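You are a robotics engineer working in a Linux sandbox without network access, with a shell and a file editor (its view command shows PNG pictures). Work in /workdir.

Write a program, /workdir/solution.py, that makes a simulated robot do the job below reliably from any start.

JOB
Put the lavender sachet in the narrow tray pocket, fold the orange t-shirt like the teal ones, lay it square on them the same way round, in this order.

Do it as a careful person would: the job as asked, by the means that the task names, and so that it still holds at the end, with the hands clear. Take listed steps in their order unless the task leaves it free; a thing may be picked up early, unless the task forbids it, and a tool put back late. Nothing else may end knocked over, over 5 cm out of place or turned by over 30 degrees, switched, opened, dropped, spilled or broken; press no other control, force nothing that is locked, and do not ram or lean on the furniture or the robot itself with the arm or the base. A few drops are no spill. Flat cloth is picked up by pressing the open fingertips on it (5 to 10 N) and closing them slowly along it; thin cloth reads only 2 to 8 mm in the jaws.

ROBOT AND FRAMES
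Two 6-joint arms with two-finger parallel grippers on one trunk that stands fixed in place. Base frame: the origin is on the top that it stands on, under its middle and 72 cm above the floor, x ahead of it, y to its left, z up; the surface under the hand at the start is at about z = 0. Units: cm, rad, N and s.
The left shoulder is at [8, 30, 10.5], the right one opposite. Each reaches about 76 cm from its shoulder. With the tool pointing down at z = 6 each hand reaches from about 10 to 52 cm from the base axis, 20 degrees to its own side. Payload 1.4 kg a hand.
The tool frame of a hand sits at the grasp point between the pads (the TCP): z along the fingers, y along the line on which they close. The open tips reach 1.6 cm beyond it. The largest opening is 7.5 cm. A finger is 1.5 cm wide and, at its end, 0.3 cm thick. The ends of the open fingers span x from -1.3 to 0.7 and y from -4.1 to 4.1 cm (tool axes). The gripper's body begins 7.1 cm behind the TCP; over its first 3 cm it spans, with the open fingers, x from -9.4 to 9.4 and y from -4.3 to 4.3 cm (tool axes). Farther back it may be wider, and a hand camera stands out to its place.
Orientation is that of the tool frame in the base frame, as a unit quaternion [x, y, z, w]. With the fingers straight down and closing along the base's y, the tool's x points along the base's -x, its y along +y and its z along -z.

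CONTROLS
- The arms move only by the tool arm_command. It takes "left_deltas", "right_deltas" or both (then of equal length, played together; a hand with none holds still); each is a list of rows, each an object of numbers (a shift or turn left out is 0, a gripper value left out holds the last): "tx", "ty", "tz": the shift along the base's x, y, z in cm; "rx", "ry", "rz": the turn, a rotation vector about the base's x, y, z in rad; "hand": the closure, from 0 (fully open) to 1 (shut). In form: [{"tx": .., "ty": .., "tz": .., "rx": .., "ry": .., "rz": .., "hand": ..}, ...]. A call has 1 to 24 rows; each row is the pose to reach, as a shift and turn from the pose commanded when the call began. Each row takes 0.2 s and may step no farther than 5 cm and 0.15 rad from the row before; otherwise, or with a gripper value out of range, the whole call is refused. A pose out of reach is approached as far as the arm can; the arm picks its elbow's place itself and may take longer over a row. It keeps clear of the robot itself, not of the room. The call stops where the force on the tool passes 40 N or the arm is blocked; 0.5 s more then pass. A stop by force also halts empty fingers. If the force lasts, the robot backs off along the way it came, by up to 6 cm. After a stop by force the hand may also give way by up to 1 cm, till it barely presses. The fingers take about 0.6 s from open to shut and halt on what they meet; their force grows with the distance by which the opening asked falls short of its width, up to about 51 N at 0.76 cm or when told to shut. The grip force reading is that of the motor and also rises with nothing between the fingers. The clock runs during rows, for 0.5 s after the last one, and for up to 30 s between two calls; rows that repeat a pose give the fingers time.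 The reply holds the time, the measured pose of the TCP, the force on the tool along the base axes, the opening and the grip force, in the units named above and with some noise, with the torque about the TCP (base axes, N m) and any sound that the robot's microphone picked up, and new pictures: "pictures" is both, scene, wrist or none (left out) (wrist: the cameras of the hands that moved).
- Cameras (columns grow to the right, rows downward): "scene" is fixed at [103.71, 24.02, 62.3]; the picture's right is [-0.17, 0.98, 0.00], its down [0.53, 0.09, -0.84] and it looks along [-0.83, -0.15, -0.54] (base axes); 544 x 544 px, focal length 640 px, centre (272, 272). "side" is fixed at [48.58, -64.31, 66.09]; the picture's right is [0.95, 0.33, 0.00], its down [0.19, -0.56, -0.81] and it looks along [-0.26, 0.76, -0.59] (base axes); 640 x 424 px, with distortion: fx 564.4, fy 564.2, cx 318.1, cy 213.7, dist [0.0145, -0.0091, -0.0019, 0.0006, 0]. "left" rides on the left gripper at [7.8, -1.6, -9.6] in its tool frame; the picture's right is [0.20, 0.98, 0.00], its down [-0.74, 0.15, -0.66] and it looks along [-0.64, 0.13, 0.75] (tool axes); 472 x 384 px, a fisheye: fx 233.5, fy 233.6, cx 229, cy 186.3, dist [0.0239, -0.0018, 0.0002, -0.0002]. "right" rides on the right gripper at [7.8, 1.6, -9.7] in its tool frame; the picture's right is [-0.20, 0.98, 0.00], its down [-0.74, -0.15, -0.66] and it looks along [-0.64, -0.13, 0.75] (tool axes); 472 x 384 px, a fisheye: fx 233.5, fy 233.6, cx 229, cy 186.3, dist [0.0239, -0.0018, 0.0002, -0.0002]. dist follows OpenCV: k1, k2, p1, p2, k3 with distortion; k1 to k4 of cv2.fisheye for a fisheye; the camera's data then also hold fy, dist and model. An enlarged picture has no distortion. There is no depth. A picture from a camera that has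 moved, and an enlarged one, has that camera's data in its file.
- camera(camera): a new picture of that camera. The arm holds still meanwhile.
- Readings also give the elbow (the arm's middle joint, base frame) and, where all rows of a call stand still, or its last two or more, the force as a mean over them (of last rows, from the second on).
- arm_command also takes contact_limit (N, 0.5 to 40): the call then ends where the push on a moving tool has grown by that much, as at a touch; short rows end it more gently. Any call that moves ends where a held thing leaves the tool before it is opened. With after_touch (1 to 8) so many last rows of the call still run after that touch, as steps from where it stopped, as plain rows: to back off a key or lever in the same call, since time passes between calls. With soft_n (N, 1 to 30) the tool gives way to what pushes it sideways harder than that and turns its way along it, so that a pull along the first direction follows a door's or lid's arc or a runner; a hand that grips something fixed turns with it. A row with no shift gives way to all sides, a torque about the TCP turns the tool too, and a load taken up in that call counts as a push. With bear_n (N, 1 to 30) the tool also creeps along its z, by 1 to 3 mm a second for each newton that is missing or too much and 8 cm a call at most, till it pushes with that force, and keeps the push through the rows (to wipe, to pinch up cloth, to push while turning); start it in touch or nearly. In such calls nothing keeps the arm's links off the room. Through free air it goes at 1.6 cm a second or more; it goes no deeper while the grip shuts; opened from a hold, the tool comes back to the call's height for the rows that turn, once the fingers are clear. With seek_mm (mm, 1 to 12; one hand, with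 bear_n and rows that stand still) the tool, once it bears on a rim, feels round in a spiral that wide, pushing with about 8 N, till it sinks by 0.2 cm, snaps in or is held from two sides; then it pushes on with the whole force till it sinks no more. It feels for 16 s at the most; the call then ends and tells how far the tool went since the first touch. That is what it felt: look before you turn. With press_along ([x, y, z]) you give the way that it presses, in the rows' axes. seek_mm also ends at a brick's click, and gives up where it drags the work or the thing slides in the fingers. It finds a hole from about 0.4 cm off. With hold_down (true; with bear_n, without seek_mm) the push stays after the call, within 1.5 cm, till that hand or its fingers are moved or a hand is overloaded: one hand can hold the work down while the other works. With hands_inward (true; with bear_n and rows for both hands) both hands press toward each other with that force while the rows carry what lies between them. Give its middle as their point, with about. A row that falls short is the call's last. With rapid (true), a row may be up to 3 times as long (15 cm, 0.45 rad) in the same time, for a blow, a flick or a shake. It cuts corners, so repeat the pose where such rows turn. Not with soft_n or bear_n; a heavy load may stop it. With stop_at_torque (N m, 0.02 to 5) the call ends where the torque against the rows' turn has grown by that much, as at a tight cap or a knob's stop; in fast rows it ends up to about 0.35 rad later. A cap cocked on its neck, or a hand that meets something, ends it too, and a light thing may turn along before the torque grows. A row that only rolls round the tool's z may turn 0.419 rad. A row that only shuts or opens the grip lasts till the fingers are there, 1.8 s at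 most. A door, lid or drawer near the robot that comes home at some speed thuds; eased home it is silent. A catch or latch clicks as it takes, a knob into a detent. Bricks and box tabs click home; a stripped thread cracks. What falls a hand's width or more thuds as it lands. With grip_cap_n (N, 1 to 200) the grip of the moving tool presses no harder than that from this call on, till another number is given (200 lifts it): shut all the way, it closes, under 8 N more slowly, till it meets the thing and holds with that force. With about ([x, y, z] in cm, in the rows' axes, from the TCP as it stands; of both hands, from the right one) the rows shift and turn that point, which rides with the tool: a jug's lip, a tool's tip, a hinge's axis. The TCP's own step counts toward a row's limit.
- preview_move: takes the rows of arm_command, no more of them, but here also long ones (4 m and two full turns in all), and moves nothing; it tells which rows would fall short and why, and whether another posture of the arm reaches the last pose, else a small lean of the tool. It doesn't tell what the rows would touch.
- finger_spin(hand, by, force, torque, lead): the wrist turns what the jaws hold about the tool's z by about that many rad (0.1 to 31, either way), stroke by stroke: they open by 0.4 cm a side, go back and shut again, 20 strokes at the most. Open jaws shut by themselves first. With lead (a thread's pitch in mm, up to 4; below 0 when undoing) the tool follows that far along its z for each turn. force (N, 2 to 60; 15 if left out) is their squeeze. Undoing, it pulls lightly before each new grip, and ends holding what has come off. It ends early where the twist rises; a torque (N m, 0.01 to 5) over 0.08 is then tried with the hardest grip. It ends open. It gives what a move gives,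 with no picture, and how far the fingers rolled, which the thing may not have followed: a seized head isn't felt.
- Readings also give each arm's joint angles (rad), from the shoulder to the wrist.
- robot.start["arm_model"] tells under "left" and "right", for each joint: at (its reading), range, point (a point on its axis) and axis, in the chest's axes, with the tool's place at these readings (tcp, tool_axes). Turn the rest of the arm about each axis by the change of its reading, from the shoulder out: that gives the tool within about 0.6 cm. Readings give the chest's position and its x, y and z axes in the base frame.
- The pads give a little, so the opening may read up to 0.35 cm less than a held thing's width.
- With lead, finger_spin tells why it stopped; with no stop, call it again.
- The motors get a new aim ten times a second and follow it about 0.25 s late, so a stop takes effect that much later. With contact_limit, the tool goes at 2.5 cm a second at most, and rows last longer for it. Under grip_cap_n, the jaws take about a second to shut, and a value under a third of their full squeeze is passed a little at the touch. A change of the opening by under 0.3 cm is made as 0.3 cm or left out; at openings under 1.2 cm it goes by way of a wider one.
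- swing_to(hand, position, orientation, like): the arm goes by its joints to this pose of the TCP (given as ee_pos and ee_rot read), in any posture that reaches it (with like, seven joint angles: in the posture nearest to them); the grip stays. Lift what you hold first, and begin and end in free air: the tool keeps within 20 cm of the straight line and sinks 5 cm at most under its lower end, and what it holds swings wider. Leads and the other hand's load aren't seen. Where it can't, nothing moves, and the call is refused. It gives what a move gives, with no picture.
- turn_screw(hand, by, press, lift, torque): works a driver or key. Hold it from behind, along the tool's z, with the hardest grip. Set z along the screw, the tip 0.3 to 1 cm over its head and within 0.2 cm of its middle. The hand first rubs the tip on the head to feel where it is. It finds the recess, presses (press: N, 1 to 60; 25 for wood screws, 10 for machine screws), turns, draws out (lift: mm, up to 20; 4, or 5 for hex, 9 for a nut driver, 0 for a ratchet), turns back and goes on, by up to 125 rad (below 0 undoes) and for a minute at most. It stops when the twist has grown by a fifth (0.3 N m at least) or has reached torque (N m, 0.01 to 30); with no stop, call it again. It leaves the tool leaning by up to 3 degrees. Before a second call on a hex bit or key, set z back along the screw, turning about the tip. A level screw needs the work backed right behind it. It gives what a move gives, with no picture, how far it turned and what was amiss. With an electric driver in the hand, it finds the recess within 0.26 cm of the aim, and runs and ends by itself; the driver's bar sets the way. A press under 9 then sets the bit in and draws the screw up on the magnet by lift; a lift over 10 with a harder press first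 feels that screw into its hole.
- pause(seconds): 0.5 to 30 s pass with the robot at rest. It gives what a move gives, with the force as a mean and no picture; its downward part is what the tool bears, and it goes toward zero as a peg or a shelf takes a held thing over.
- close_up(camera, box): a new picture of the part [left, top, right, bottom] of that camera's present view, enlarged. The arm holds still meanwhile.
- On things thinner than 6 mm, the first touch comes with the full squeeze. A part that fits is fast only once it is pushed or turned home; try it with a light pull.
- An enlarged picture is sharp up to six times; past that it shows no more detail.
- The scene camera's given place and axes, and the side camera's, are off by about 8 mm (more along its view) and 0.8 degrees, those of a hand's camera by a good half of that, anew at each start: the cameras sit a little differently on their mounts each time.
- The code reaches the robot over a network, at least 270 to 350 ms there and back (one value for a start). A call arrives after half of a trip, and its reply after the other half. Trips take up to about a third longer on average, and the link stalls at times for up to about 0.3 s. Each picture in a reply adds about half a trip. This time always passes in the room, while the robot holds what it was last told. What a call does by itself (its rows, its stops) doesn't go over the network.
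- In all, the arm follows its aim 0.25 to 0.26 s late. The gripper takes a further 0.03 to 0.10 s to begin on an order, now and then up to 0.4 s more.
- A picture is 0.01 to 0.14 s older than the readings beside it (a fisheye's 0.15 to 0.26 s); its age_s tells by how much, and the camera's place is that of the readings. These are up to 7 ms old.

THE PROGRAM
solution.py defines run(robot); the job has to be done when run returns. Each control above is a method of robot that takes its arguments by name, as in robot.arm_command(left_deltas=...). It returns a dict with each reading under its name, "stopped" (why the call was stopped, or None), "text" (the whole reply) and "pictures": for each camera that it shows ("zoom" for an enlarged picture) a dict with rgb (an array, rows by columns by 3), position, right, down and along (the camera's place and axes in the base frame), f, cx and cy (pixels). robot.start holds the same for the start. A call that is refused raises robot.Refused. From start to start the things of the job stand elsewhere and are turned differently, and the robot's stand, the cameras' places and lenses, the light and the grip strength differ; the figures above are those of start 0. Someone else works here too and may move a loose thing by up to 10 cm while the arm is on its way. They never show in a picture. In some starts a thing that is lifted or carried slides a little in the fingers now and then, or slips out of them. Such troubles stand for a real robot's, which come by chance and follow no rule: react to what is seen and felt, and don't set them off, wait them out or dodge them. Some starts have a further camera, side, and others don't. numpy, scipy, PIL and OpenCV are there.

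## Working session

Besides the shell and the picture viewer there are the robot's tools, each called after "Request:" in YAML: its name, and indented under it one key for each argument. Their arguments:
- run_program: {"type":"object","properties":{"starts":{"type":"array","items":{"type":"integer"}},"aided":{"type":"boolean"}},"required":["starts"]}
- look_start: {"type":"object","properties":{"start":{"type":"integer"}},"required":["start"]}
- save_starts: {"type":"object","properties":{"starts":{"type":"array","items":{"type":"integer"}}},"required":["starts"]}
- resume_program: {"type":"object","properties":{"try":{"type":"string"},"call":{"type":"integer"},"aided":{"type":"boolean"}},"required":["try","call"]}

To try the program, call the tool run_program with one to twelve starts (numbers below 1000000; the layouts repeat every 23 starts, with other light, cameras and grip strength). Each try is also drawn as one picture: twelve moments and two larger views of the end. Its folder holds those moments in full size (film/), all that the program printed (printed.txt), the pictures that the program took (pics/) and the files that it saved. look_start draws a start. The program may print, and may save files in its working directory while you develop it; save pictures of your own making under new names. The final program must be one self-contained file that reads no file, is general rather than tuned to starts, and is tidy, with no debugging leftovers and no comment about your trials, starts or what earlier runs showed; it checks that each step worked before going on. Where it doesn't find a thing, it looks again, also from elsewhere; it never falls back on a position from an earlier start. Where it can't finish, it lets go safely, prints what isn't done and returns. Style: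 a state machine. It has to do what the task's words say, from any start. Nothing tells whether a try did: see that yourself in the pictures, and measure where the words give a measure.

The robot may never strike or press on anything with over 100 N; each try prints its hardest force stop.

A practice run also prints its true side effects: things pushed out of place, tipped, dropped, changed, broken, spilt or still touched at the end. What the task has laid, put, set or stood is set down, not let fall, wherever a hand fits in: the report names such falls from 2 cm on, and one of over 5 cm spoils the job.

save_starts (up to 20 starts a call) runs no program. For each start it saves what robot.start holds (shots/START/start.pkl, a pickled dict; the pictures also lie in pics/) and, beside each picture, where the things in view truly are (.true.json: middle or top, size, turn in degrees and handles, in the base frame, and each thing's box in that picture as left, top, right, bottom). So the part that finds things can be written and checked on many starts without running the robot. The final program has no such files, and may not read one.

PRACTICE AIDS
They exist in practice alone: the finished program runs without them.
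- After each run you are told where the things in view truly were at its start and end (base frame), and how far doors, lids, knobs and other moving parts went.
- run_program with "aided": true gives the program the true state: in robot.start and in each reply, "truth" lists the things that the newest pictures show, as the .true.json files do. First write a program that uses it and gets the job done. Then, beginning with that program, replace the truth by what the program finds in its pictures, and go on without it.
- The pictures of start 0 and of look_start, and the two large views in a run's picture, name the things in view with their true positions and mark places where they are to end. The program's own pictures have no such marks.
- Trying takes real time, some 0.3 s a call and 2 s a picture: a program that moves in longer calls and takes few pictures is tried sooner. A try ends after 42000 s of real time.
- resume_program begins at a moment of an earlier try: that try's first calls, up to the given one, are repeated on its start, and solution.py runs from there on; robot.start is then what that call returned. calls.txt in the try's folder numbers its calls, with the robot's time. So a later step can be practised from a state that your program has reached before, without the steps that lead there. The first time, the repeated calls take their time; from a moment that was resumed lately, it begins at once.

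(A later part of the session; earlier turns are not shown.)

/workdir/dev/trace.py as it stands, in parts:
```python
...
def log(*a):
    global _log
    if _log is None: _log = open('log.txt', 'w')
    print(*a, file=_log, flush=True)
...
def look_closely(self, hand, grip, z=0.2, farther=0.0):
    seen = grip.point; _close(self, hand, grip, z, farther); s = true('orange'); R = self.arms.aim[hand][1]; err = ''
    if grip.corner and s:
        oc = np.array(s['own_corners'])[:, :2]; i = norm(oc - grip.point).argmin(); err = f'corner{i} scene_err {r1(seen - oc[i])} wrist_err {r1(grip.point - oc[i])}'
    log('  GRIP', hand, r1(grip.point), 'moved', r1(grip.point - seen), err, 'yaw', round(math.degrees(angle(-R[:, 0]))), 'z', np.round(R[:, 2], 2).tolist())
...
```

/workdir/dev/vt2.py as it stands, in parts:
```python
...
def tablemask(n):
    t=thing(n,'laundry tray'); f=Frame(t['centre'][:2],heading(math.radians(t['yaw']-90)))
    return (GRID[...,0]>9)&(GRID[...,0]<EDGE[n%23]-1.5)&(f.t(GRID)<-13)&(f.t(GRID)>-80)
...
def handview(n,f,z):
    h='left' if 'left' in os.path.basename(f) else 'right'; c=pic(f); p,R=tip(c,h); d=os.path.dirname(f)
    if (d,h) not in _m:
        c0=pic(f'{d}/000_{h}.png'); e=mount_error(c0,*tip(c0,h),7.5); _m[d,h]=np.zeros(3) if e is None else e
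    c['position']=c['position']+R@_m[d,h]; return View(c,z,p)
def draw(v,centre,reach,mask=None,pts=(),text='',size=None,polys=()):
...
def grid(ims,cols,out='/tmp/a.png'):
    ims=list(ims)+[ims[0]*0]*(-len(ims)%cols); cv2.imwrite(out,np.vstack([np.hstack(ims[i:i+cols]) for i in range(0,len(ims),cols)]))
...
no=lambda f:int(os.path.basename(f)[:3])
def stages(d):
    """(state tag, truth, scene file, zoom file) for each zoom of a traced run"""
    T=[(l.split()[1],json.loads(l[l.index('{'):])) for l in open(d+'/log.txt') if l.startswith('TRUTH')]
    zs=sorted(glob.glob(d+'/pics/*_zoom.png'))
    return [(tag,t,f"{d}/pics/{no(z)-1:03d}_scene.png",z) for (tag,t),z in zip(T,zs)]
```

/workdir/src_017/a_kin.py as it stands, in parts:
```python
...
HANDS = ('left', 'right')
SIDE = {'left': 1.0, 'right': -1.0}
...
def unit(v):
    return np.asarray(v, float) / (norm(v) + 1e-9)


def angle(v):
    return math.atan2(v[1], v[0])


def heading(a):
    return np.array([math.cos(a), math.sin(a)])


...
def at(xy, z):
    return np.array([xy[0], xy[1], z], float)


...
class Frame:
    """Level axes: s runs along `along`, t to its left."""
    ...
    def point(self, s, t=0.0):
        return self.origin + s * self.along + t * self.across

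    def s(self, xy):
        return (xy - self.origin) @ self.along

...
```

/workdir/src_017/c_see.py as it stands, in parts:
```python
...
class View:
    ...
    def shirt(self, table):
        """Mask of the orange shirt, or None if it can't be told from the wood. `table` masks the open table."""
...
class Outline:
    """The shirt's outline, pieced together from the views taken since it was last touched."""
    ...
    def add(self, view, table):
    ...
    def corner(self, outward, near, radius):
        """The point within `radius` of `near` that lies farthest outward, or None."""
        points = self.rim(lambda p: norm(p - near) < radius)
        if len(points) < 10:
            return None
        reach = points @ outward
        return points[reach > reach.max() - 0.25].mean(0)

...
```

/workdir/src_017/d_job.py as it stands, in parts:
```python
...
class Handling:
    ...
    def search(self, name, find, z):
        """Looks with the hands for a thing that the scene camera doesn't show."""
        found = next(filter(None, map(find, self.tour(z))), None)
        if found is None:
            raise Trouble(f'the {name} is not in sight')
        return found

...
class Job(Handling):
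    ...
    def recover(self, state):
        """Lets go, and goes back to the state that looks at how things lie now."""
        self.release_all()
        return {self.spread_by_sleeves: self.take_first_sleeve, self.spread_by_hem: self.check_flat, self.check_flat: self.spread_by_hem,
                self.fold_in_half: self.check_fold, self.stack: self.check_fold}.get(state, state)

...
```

View /tmp/a.png

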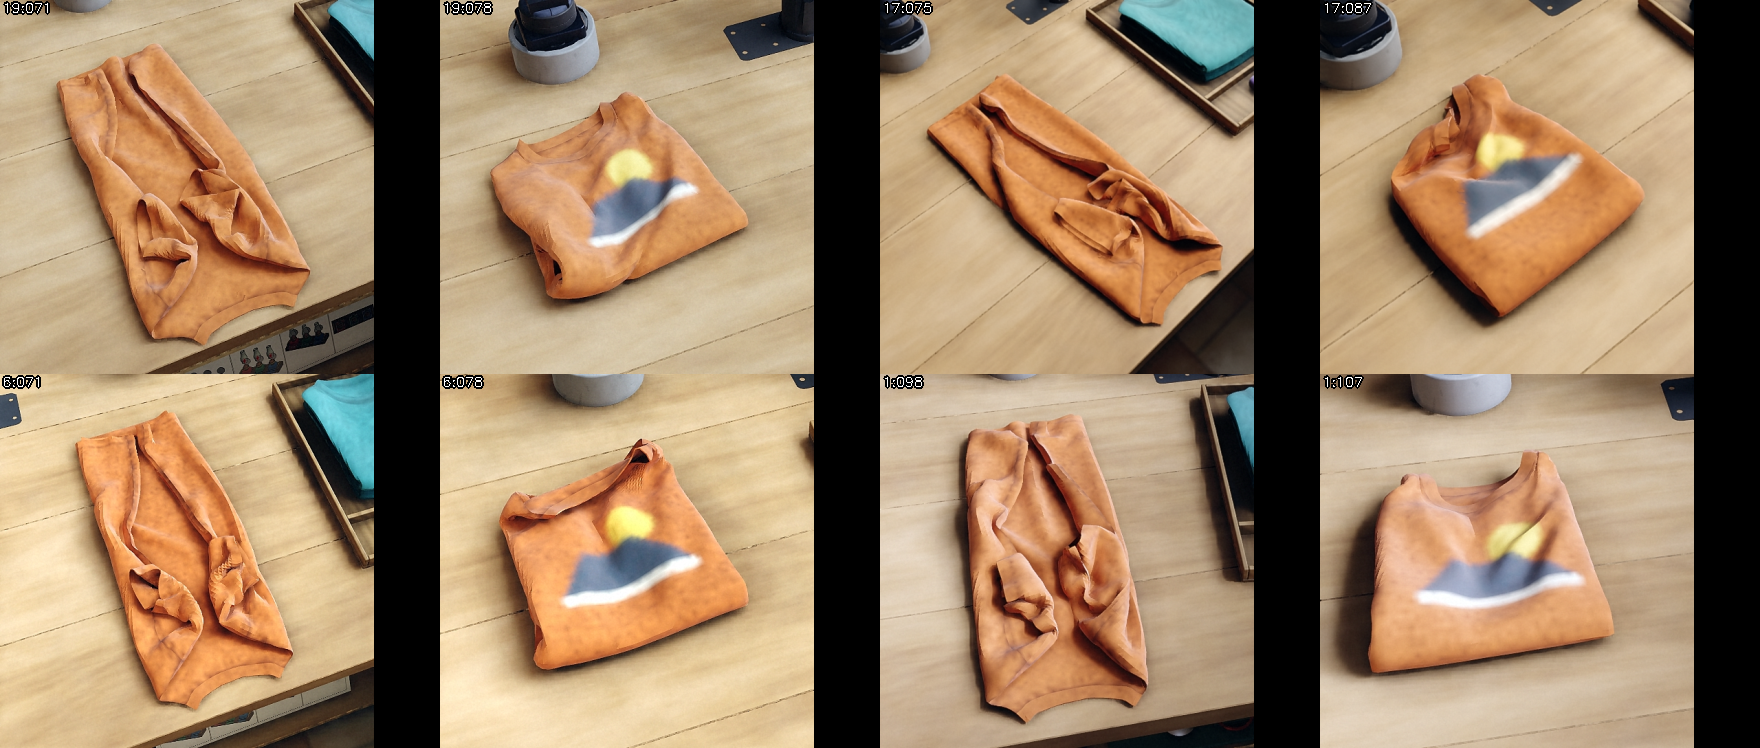

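```bash
cd /workdir && cat > pk.py <<'EOF'
"""pk.py run starts: packet truth on the table (shirt frame), while held on the pile and at the end (pile frame)"""
exec(open('/workdir/dev/vt2.py').read())
run=sys.argv[1]
R=lambda v:np.round(np.array(v,float),1).tolist()
for n in map(int,sys.argv[2:]):
    d=f'runs/{run}_start{n}'; L=open(d+'/log.txt').read().splitlines(); E=json.loads([l for l in L if l.startswith('END')][-1][4:])
    i=[k for k,l in enumerate(L) if l.startswith('STATE stack')]
    if not i: continue
    i=i[-1]; fr=eval(L[i].split('frame')[1]); S=Frame(fr[:2],heading(math.radians(fr[2])))
    t=max((t for t in E if 'teal' in t['name']),key=lambda t:t['centre'][2]); P=Frame(t['centre'][:2],heading(math.radians(t['yaw']-90)))
    st=stages(d); print('==',n,[l for l in L if 'VARIANT' in l][0],[l.strip() for l in L[i:] if 'extents' in l][:1],[l for l in L if 'PILE err' in l][-1].strip()[:34])
    def show(tag,f,s):
        q=np.array(s['corners']+s['own_corners'][:2]+[s['neck']]); c=np.c_[f.s(q[:,:2]),f.t(q[:,:2]),q[:,2]]; b=c[:4]; o=np.argsort(b[:,0]); nr,fr=b[o[:2]],b[o[2:]]; nr,fr=nr[np.argsort(-nr[:,1])],fr[np.argsort(-fr[:,1])]
        yaw=math.degrees(math.atan2(fr[1,0]-fr[0,0],fr[0,1]-fr[1,1])); ax=math.degrees(angle(fr.mean(0)-c[6]))
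        print(f'  {tag:5s} near',R(nr[:,:2]),'far',R(fr[:,:2]),'hem',R(c[4:6,0]),'neck',R(c[6]),'top',s['top_z'],f'| n2f {fr[:,0].mean()-c[6,0]:.1f} foldyaw {yaw:.0f} axis {ax:.0f}')
    a=[x for x in st if x[0]=='check_fold'][-1]; show('table',S,a[1])
    b=[x for x in st if x[0]=='stack']
    for k in ([0,-1] if len(b)>1 else range(len(b))): show('held',P,b[k][1])
    show('end',P,[t for t in E if 'orange' in t['name']][0])
    W=[l for l in L[i:] if l.startswith('[') and 'l cmd' in l and 'r cmd' in l and 'w0.' in l]
    for l,f in ((W[0],S),(W[-1],P)): print('   hands',[(R([f.s(np.array(eval(p))[:2]),f.t(np.array(eval(p))[:2]),eval(p)[2]]),w) for p,w in re.findall(r'at(\[.*?\]) Fz\S+ (w\S+)',l)],end='')
    print()
EOF
python pk.py 017 7 9 18 19 16 6 5 17
```

```text
== 7 VARIANT 36.0 5.0 0.8 ['extents [-2.0, 20.5, -9.4, 9.8]'] PILE err s -0.1 t 0.4 yaw -0.0 poc
  table near [[-2.8, 6.7], [-0.8, -9.8]] far [[17.6, 8.6], [18.4, -9.0]] hem [1.9, 0.7] neck [-1.8, -1.6, 0.2] top 4.7 | n2f 19.8 foldyaw 2 axis 4
  held  near [[-8.0, 7.2], [-5.2, -8.3]] far [[10.2, 10.4], [13.1, -7.2]] hem [-3.1, -4.6] neck [-6.8, -1.0, 4.9] top 11.2 | n2f 18.5 foldyaw 9 axis 8
  held  near [[-9.4, 7.5], [-7.5, -7.4]] far [[8.9, 10.0], [11.0, -7.9]] hem [-4.6, -6.3] neck [-8.5, -0.9, 4.9] top 10.5 | n2f 18.5 foldyaw 7 axis 6
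  end   near [[-11.1, 5.1], [-7.9, -10.9]] far [[8.9, 9.9], [11.2, -8.0]] hem [-5.1, -6.3] neck [-9.3, -3.3, 5.0] top 9.1 | n2f 19.4 foldyaw 7 axis 12
   hands [([5.1, 3.0, 0.7], 'w0.66'), ([5.2, -3.5, 1.3], 'w0.85')]   hands [([-2.4, 4.3, 6.9], 'w0.65'), ([-2.9, -2.7, 8.1], 'w0.81')]
== 9 VARIANT 39.0 6.5 0.8 ['extents [-5.3, 19.5, -9.8, 9.6]'] PILE err s 0.1 t 0.2 yaw 0.7 pocke
  table near [[-3.4, 8.3], [-3.0, -8.1]] far [[17.0, 8.8], [17.8, -10.0]] hem [0.2, -0.1] neck [-3.4, 0.6, 0.2] top 3.8 | n2f 20.8 foldyaw 3 axis -3
  held  near [[-6.6, 8.1], [-5.0, -8.1]] far [[11.4, 9.2], [12.6, -9.1]] hem [-3.0, -3.2] neck [-5.2, 0.6, 4.9] top 11.5 | n2f 17.2 foldyaw 4 axis -2
  held  near [[-8.8, 7.9], [-7.7, -7.5]] far [[9.4, 9.1], [10.4, -9.2]] hem [-5.2, -5.5] neck [-5.9, 0.9, 4.9] top 10.9 | n2f 15.8 foldyaw 3 axis -3
  end   near [[-9.3, 8.2], [-8.5, -7.5]] far [[10.3, 9.7], [10.7, -9.1]] hem [-5.5, -5.9] neck [-7.7, 1.4, 4.9] top 9.2 | n2f 18.2 foldyaw 1 axis -3
   hands [([6.6, 3.3, 0.9], 'w1.02'), ([6.9, -4.3, 0.5], 'w0.7')]   hands [([0.6, 4.6, 6.9], 'w1.02'), ([0.8, -4.2, 6.7], 'w0.7')]
== 18 VARIANT 36.0 6.5 1.8 ['extents [-1.9, 20.9, -10.4, 9.5]'] PILE err s 0.1 t 0.1 yaw 0.9 pocke
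  table near [[-1.2, 7.7], [-1.3, -8.5]] far [[19.5, 8.2], [19.0, -10.2]] hem [1.3, 1.9] neck [-1.7, 0.0, 0.2] top 4.0 | n2f 21.0 foldyaw -2 axis -3
  held  near [[-6.9, 6.2], [-6.6, -7.2]] far [[12.1, 8.4], [12.0, -9.7]] hem [-4.6, -3.3] neck [-6.7, 0.1, 4.9] top 10.7 | n2f 18.7 foldyaw -1 axis -2
  held  near [[-9.5, 5.9], [-8.1, -7.5]] far [[9.5, 9.2], [10.6, -8.9]] hem [-6.3, -5.3] neck [-8.6, 0.1, 4.9] top 10.0 | n2f 18.6 foldyaw 4 axis 0
  end   near [[-10.2, 5.0], [-9.0, -9.6]] far [[9.0, 9.2], [11.4, -8.9]] hem [-6.6, -5.4] neck [-8.7, -1.6, 4.9] top 9.5 | n2f 18.9 foldyaw 8 axis 5
   hands [([6.7, 3.3, 0.6], 'w0.89'), ([6.7, -3.6, 0.7], 'w0.79')]   hands [([-2.0, 4.5, 6.9], 'w0.61'), ([-1.0, -4.2, 6.7], 'w0.76')]
== 19 VARIANT 39.0 5.0 0.8 ['extents [-5.2, 18.9, -12.0, 9.7]'] PILE err s -0.4 t -0.5 yaw -0.2 po
  table near [[-4.4, 6.3], [-1.6, -11.1]] far [[17.8, 9.1], [17.9, -10.6]] hem [2.3, 2.6] neck [-4.3, -1.8, 0.2] top 5.2 | n2f 22.1 foldyaw 0 axis 3
  held  near [[-6.5, 7.3], [-3.6, -9.6]] far [[10.8, 11.7], [14.4, -8.3]] hem [-1.2, -1.6] neck [-3.7, 0.2, 4.9] top 11.6 | n2f 16.3 foldyaw 10 axis 5
  held  near [[-7.7, 7.6], [-5.5, -9.1]] far [[9.5, 11.4], [12.8, -8.9]] hem [-2.5, -3.2] neck [-3.9, 0.3, 5.0] top 10.3 | n2f 15.0 foldyaw 9 axis 4
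  end   near [[-8.0, 7.8], [-6.9, -9.3]] far [[10.4, 11.6], [12.7, -9.0]] hem [-2.9, -3.5] neck [-4.2, 0.1, 5.0] top 9.1 | n2f 15.8 foldyaw 6 axis 4
   hands [([5.3, 2.9, 0.6], 'w0.81'), ([4.9, -6.5, 1.4], 'w0.64')]   hands [([-0.5, 4.6, 7.0], 'w0.78'), ([-0.5, -5.7, 8.7], 'w0.46')]
== 16 VARIANT 36.0 5.0 1.8 ['extents [-1.6, 20.1, -9.2, 10.6]'] PILE err s 0.1 t -0.5 yaw 0.1 pock
  table near [[-0.5, 9.6], [0.1, -7.9]] far [[18.7, 11.0], [18.0, -9.3]] hem [0.5, 1.6] neck [-0.5, 1.6, 0.9] top 4.0 | n2f 18.8 foldyaw -2 axis -2
  held  near [[-6.9, 6.4], [-4.7, -8.5]] far [[10.3, 9.8], [12.8, -9.3]] hem [-5.4, -4.2] neck [-6.1, -0.6, 5.4] top 11.1 | n2f 17.7 foldyaw 8 axis 3
  held  near [[-8.4, 7.1], [-7.6, -7.9]] far [[8.9, 9.2], [10.3, -9.9]] hem [-7.5, -5.9] neck [-8.2, 0.2, 5.3] top 10.7 | n2f 17.8 foldyaw 4 axis -2
  end   near [[-8.9, 8.5], [-7.8, -9.4]] far [[9.4, 9.5], [10.4, -9.9]] hem [-7.8, -6.4] neck [-8.6, 0.3, 5.2] top 9.7 | n2f 18.5 foldyaw 3 axis -1
   hands [([5.1, 4.1, 1.4], 'w0.83'), ([5.3, -3.0, 0.5], 'w0.71')]   hands [([-2.4, 3.7, 7.0], 'w0.82'), ([-3.3, -4.5, 6.9], 'w0.68')]
== 6 VARIANT 39.0 6.5 1.8 ['extents [-1.4, 19.1, -9.1, 9.5]'] PILE err s -0.3 t -0.4 yaw 0.7 poc
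  table near [[-1.0, 7.7], [0.5, -8.7]] far [[18.3, 9.3], [18.2, -10.0]] hem [3.0, 1.9] neck [2.9, 0.6, 3.6] top 7.0 | n2f 15.3 foldyaw -1 axis -4
  held  near [[-8.5, 7.9], [-7.1, -9.3]] far [[11.0, 9.2], [10.5, -9.9]] hem [-3.0, -4.0] neck [-8.6, -0.4, 4.9] top 11.3 | n2f 19.3 foldyaw -1 axis 0
  held  near [[-10.4, 7.6], [-8.7, -9.4]] far [[8.4, 9.9], [9.4, -9.2]] hem [-4.7, -6.0] neck [-10.1, -0.7, 4.9] top 10.3 | n2f 19.0 foldyaw 3 axis 3
  end   near [[-11.5, 7.0], [-10.0, -10.0]] far [[8.7, 10.0], [10.0, -9.5]] hem [-5.6, -6.5] neck [-11.3, -1.7, 4.8] top 9.1 | n2f 20.6 foldyaw 4 axis 5
   hands [([6.6, 4.0, 0.8], 'w0.95'), ([6.5, -3.6, 1.0], 'w0.76')]   hands [([-1.6, 4.0, 7.1], 'w0.95'), ([-1.0, -4.4, 7.2], 'w0.76')]
== 5 VARIANT 36.0 6.5 0.8 ['extents [-3.5, 19.7, -9.6, 10.1]'] PILE err s 0.2 t 0.3 yaw 0.2 pocke
  table near [[-2.3, 7.4], [-1.7, -8.6]] far [[17.2, 9.6], [17.8, -9.9]] hem [0.7, 0.1] neck [-2.3, 0.1, 0.4] top 3.9 | n2f 19.8 foldyaw 2 axis -1
  held  near [[-6.2, 7.9], [-5.6, -7.9]] far [[11.0, 9.4], [13.0, -8.9]] hem [-3.6, -2.0] neck [-6.0, -0.3, 4.9] top 11.0 | n2f 18.0 foldyaw 6 axis 2
  held  near [[-7.7, 8.2], [-7.8, -6.8]] far [[9.3, 9.1], [11.1, -9.1]] hem [-5.3, -3.6] neck [-7.4, 0.2, 4.9] top 10.5 | n2f 17.6 foldyaw 6 axis -1
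  end   near [[-9.0, 7.5], [-7.7, -9.2]] far [[9.8, 9.4], [11.5, -9.3]] hem [-5.9, -3.8] neck [-8.5, -0.8, 4.9] top 9.0 | n2f 19.1 foldyaw 5 axis 3
   hands [([6.9, 3.7, 0.9], 'w0.7'), ([6.5, -4.0, 0.9], 'w0.77')]   hands [([0.3, 4.6, 6.8], 'w0.67'), ([-0.1, -3.9, 7.5], 'w0.74')]
== 17 VARIANT 32.5 6.5 1.8 ['extents [-4.2, 19.7, -10.3, 8.2]'] PILE err s -0.3 t -0.3 yaw 0.6 poc
  table near [[-4.1, 5.9], [1.1, -9.0]] far [[18.9, 7.1], [19.1, -10.9]] hem [5.0, 5.5] neck [-2.1, 0.9, 2.2] top 4.2 | n2f 21.1 foldyaw 1 axis -8
  held  near [[-6.0, 8.3], [-4.5, -6.8]] far [[12.2, 8.9], [13.2, -9.1]] hem [0.3, 0.5] neck [-2.6, 1.2, 4.9] top 11.9 | n2f 15.4 foldyaw 3 axis -5
  held  near [[-7.2, 8.2], [-5.8, -7.5]] far [[9.5, 9.9], [12.3, -8.1]] hem [-1.3, -1.2] neck [-3.5, 1.0, 4.9] top 10.4 | n2f 14.4 foldyaw 9 axis -0
  end   near [[-8.0, 7.6], [-6.5, -6.9]] far [[10.4, 10.4], [12.7, -7.9]] hem [-1.4, -1.8] neck [-3.9, 1.4, 4.9] top 9.4 | n2f 15.5 foldyaw 7 axis -0
   hands [([6.6, 2.8, 0.3], 'w0.78'), ([6.7, -4.8, 0.9], 'w0.76')]   hands [([-0.7, 3.7, 7.1], 'w0.78'), ([0.3, -4.5, 8.1], 'w0.73')]
```

```bash
cd /workdir && cat > /tmp/n.py <<'EOF'
exec(open('/workdir/dev/vt2.py').read())
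run=sys.argv[1]
R=lambda v:np.round(np.array(v,float),1).tolist()
for n in map(int,sys.argv[2:]):
    d=f'runs/{run}_start{n}'; L=open(d+'/log.txt').read().splitlines()
    i=[k for k,l in enumerate(L) if l.startswith('STATE fold_in_half')][0]; fr=eval(L[i].split('frame')[1]); S=Frame(fr[:2],heading(math.radians(fr[2])))
    T=[(k,json.loads(l[l.index('{'):])) for k,l in enumerate(L) if l.startswith('TRUTH')]
    t=[x for k,x in T if k<i][-1]; t1=[x for k,x in T if k>i]; 
    f=[x for k,x in T if L[k].split()[1]=='check_flat'][-1]
    c=np.array(eval([l for l in L[i:] if 'collar [' in l][0].split('collar')[1])); hem=eval([l for l in L[i:] if 'HEM' in l][0].split('HEM')[1])
    q=lambda p:R([S.s(np.array(p[:2])),S.t(np.array(p[:2]))])
    print(n,'collar seen',R(c.mean(0)),'neck true flat',q(f['neck']),'strip',q(t['neck']),'hem seen',hem,'hemcorners flat',[q(p)[0] for p in f['own_corners'][:2]],'strip',[q(p)[0] for p in t['own_corners'][:2]],'packet',[q(p)[0] for p in t1[0]['own_corners'][:2]] if t1 else '', [re.search(r'moved (\[.*?\])',l)[1] for l in L[i:i+8] if 'GRIP' in l])
    print('     ',[re.search(r'corner\d scene_err \[.*?\] wrist_err \[.*?\]',l)[0].replace('_err','').replace('corner','c') for l in L if 'scene_err' in l][:4])
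EOF
python /tmp/n.py 017 7 9 22 18 19 21 16 6 1 5 15 17
```

```text
7 collar seen [42.6, 1.5] neck true flat [40.0, -0.8] strip [40.1, 0.6] hem seen [-0.5, 0.7] hemcorners flat [1.3, -1.2] strip [0.4, -1.1] packet [1.4, 0.1] ['[-1.0, 0.1]', '[-0.3, 0.0]']
      ['c2 scene [-0.9, 2.0] wrist [-0.2, 1.7]', 'c3 scene [0.9, -1.4] wrist [-0.1, 1.3]', 'c1 scene [-0.2, 0.9] wrist [0.4, 0.5]', 'c0 scene [-1.6, 0.2] wrist [0.5, -0.1]']
9 collar seen [43.0, -0.8] neck true flat [41.7, -0.1] strip [40.8, -0.9] hem seen [0.3, -0.3] hemcorners flat [-0.4, 1.0] strip [0.6, 0.2] packet [0.4, 0.2] ['[0.0, 0.0]', '[-1.3, -0.0]']
      ['c2 scene [-1.5, 0.8] wrist [-0.5, 1.3]', 'c3 scene [1.2, -1.8] wrist [0.9, -0.4]', 'c1 scene [-1.4, 0.3] wrist [0.8, 0.5]', 'c0 scene [-1.5, -0.2] wrist [0.0, -0.4]']
22 collar seen [41.8, -0.7] neck true flat [41.2, 0.8] strip [39.8, -0.1] hem seen [0.3, -0.8] hemcorners flat [-0.9, 1.0] strip [-0.9, 0.1] packet [-0.7, 0.8] ['[0.0, 0.0]', '[-1.3, 0.0]']
      ['c2 scene [-0.2, -0.1] wrist [-1.3, -1.4]', 'c3 scene [0.8, -3.4] wrist [0.6, -0.8]', 'c1 scene [-0.9, -1.9] wrist [0.5, -0.8]', 'c0 scene [-2.4, -1.9] wrist [0.4, -0.0]']
18 collar seen [43.6, -0.2] neck true flat [42.5, -0.6] strip [41.5, -0.7] hem seen [0.2, -0.2] hemcorners flat [0.3, 1.5] strip [1.1, 1.1] packet [1.5, 2.1] ['[-0.6, 0.0]', '[-0.4, 0.0]']
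      ['c2 scene [-1.1, 1.2] wrist [-0.5, 1.2]', 'c3 scene [0.7, -2.2] wrist [0.7, -0.6]', 'c1 scene [-0.1, -0.1] wrist [0.3, -0.0]', 'c0 scene [-2.3, -2.2] wrist [-0.2, -1.4]']
19 collar seen [44.5, 0.2] neck true flat [43.0, -0.3] strip [42.3, 0.0] hem seen [0.1, -2.0] hemcorners flat [1.5, 1.6] strip [2.2, 2.5] packet [2.7, 2.3] ['[-0.9, -0.1]', '[0.0, 0.0]']
      ['c2 scene [-2.0, 1.4] wrist [-0.7, 1.8]', 'c3 scene [1.1, -1.4] wrist [-0.3, 1.4]', 'c1 scene [-0.7, 1.2] wrist [-0.1, -0.1]', 'c0 scene [-1.7, 0.1] wrist [-0.3, 0.6]']
21 collar seen [44.0, -0.8] neck true flat [41.2, 1.6] strip [40.5, 0.6] hem seen [-0.9, -0.5] hemcorners flat [1.3, 1.5] strip [-0.8, 5.4] packet [-0.8, 5.4] []
      ['c2 scene [-0.5, 0.4] wrist [-2.2, -0.1]', 'c3 scene [0.6, -2.9] wrist [0.7, -1.1]', 'c1 scene [-0.7, -1.0] wrist [-0.1, -0.9]', 'c0 scene [-0.6, -0.9] wrist [0.2, -0.1]']
16 collar seen [42.1, -0.5] neck true flat [42.1, 0.1] strip [40.8, -0.3] hem seen [0.0, -0.7] hemcorners flat [0.5, 1.3] strip [0.8, 1.3] packet [0.3, 1.9] ['[0.3, -0.0]', '[-0.4, 0.0]']
      ['c2 scene [-2.2, 2.1] wrist [-2.0, 1.7]', 'c3 scene [0.5, -0.9] wrist [0.7, 0.2]', 'c1 scene [-1.0, 0.1] wrist [0.2, -0.8]', 'c0 scene [-1.1, 0.7] wrist [0.6, -0.5]']
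6 collar seen [42.8, -0.4] neck true flat [41.9, -0.1] strip [41.4, -0.3] hem seen [0.2, -0.8] hemcorners flat [0.1, 1.3] strip [1.5, 1.3] packet [3.1, 2.0] ['[0.0, 0.0]', '[-0.6, -0.0]']
      ['c2 scene [-1.3, 2.6] wrist [-0.3, 2.6]', 'c3 scene [1.4, -0.5] wrist [-0.0, -0.5]', 'c1 scene [-1.1, 1.0] wrist [0.2, 0.6]', 'c0 scene [-1.0, 0.2] wrist [0.1, -0.7]']
1 collar seen [42.9, 0.0] neck true flat [41.8, 0.4] strip [40.8, 0.2] hem seen [0.2, -0.9] hemcorners flat [-0.0, 0.8] strip [1.9, 0.0] packet [4.6, 2.6] ['[-0.7, -0.0]', '[0.0, 0.0]']
      ['c2 scene [-2.2, 1.8] wrist [-0.7, 2.1]', 'c3 scene [1.6, -0.8] wrist [0.1, -0.7]', 'c1 scene [-2.1, 1.3] wrist [0.9, 0.4]', 'c0 scene [-1.0, 0.5] wrist [-0.0, -0.1]']
5 collar seen [41.9, -0.2] neck true flat [41.7, -0.1] strip [40.6, -0.5] hem seen [0.5, -0.2] hemcorners flat [-0.1, 0.9] strip [0.7, 1.1] packet [1.1, 0.7] ['[0.5, 0.0]', '[0.1, 0.0]']
      ['c2 scene [0.1, 2.1] wrist [-0.4, 1.6]', 'c3 scene [1.3, -0.5] wrist [0.8, 0.1]', 'c1 scene [-0.4, -0.5] wrist [0.5, 0.1]', 'c0 scene [-0.8, -0.4] wrist [0.2, -0.5]']
15 collar seen [42.6, 0.8] neck true flat [42.0, 1.1] strip [41.6, 0.9] hem seen [0.2, -0.9] hemcorners flat [-0.2, 3.6] strip [0.8, 1.6] packet [2.5, 2.9] ['[0.0, 0.0]', '[-0.5, -0.0]']
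      ['c2 scene [-1.1, 1.1] wrist [-2.7, 0.8]', 'c3 scene [-0.8, -1.1] wrist [-0.1, -0.1]', 'c1 scene [-0.8, -1.0] wrist [0.1, -1.2]', 'c0 scene [-1.1, -0.9] wrist [0.1, -1.3]']
17 collar seen [43.4, -1.2] neck true flat [42.5, -1.0] strip [41.6, -1.3] hem seen [-0.1, -0.8] hemcorners flat [0.8, 1.1] strip [1.2, 1.6] packet [4.9, 5.4] ['[-0.7, -0.0]', '[0.0, 0.0]']
      ['c2 scene [-1.2, 2.5] wrist [0.1, 2.6]', 'c3 scene [1.2, -0.9] wrist [0.4, 0.2]', 'c1 scene [-0.4, 1.5] wrist [0.1, 0.1]', 'c0 scene [-0.4, 1.2] wrist [0.1, 0.5]']
```

```bash
cd /workdir && cat > /tmp/g.py <<'EOF'
exec(open('/workdir/dev/vt2.py').read())
run=sys.argv[1]; ims=[]
for n in map(int,sys.argv[2:]):
    d=f'runs/{run}_start{n}'; L=open(d+'/log.txt').read().splitlines()
    i=[k for k,l in enumerate(L) if l.startswith('STATE fold_in_half')][0]; fr=eval(L[i].split('frame')[1]); S=Frame(fr[:2],heading(math.radians(fr[2])))
    a=[x for x in stages(d) if x[0]=='fold_sides'][-1]; k=no(a[3])
    G=[np.array(eval(re.search(r'GRIP \w+ (\[.*?\])',l)[1])) for l in L[i:i+8] if 'GRIP' in l][:2]
    for h,g in zip(HANDS,G):
        f=[f for f in sorted(glob.glob(d+f'/pics/*_{h}.png')) if no(f)>k][0]
        v=handview(n,f,0.4); o=SIDE[h]*S.across; inw=unit(-S.along-.42*o); p=g+.8*o
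        ims.append(draw(v,S.point(38),12,v.shirt(tablemask(n)),[(g,(255,255,255)),(p+4*inw,(0,0,0)),(p-.8*inw,(0,0,0)),(a[1]['neck'],(0,0,255))],f'{n}{h[0]}',230))
grid(ims,8)
EOF
python /tmp/g.py 017 7 9 22 18 19 16 6 1 5 15 17
```

```text
(no output)
```

View /tmp/a.png

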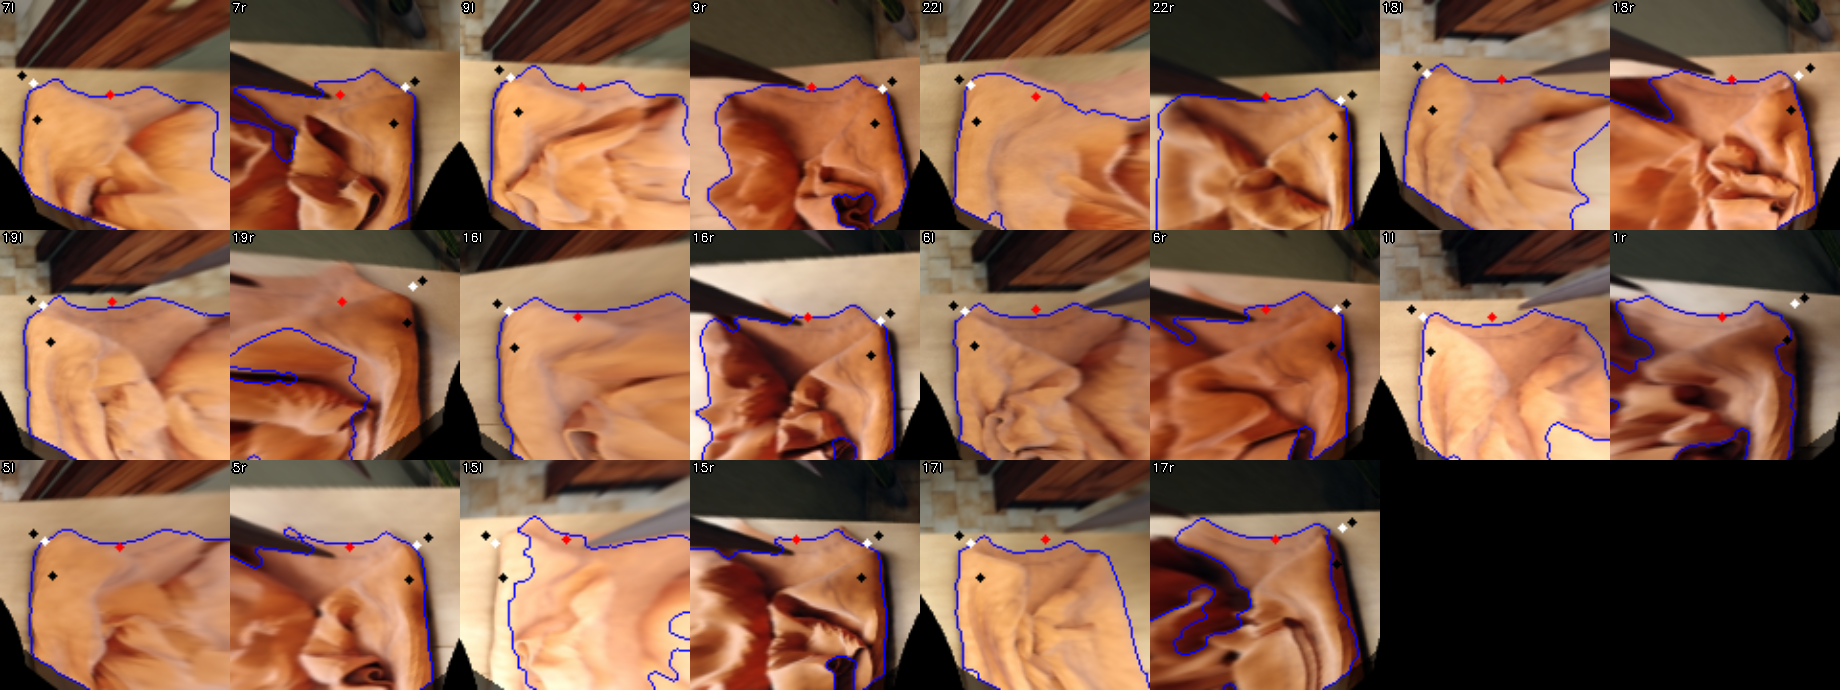

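```bash
cd /workdir && cat > /tmp/g.py <<'EOF'
exec(open('/workdir/dev/vt2.py').read())
run=sys.argv[1]; ims=[]; R=lambda v:np.round(np.array(v,float),1).tolist()
for n in map(int,sys.argv[2:]):
    d=f'runs/{run}_start{n}'; L=open(d+'/log.txt').read().splitlines()
    i=[k for k,l in enumerate(L) if l.startswith('STATE fold_in_half')][0]; fr=eval(L[i].split('frame')[1]); S=Frame(fr[:2],heading(math.radians(fr[2])))
    a=[x for x in stages(d) if x[0]=='fold_sides'][-1]; k=no(a[3])
    c=np.array(eval([l for l in L[i:] if 'collar [' in l][0].split('collar')[1])).mean(0); neck=S.point(*c); out=[]
    for h in HANDS:
        f=[f for f in sorted(glob.glob(d+f'/pics/*_{h}.png')) if no(f)>k][0]
        v=handview(n,f,0.4); o=SIDE[h]*S.across; inw=unit(-S.along-.42*o); g=neck-2.4*S.along+7.4*o
        O=Outline(); O.add(v,tablemask(n)); p=O.corner(unit(S.along+1.2*o),g,4.2)
        pts=[(g,(255,255,255)),(a[1]['neck'],(0,0,255))]
        if p is not None: pts+=[(p,(0,255,0)),(p+3.8*inw,(0,0,0)),(p-1.0*inw,(0,0,0))]; out.append(R([S.s(p)-S.s(g),SIDE[h]*(S.t(p)-S.t(g)),S.s(p)-S.s(np.array(a[1]['neck'][:2]))]))
        else: out.append(None)
        ims.append(draw(v,S.point(38),12,O.cloth,pts,f'{n}{h[0]}',230))
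    print(n,out)
grid(ims,8)
EOF
python /tmp/g.py 017 7 9 22 18 19 16 6 1 5 15 17
```

```text
7 [[-0.6, 0.0, -0.5], [0.4, 1.1, 0.4]]
9 [[0.5, 1.0, 0.2], [-0.6, 0.3, -0.8]]
22 [[1.7, -0.1, 1.2], [-0.6, 0.4, -1.0]]
18 [[0.4, 0.2, 0.0], [0.4, -0.6, 0.0]]
19 [[-1.3, 1.3, -1.6], None]
16 [[0.9, 0.1, -0.2], [0.2, 0.4, -0.9]]
6 [[0.3, 0.9, -0.7], [0.3, 0.3, -0.8]]
1 [[0.3, -0.6, -0.1], [0.3, -1.4, -0.1]]
5 [[1.3, 0.5, 0.2], [0.7, -0.1, -0.4]]
15 [[2.7, -2.5, 1.2], [0.2, 0.8, -1.2]]
17 [[-0.2, 1.3, -0.8], [1.3, -1.7, 0.8]]
```

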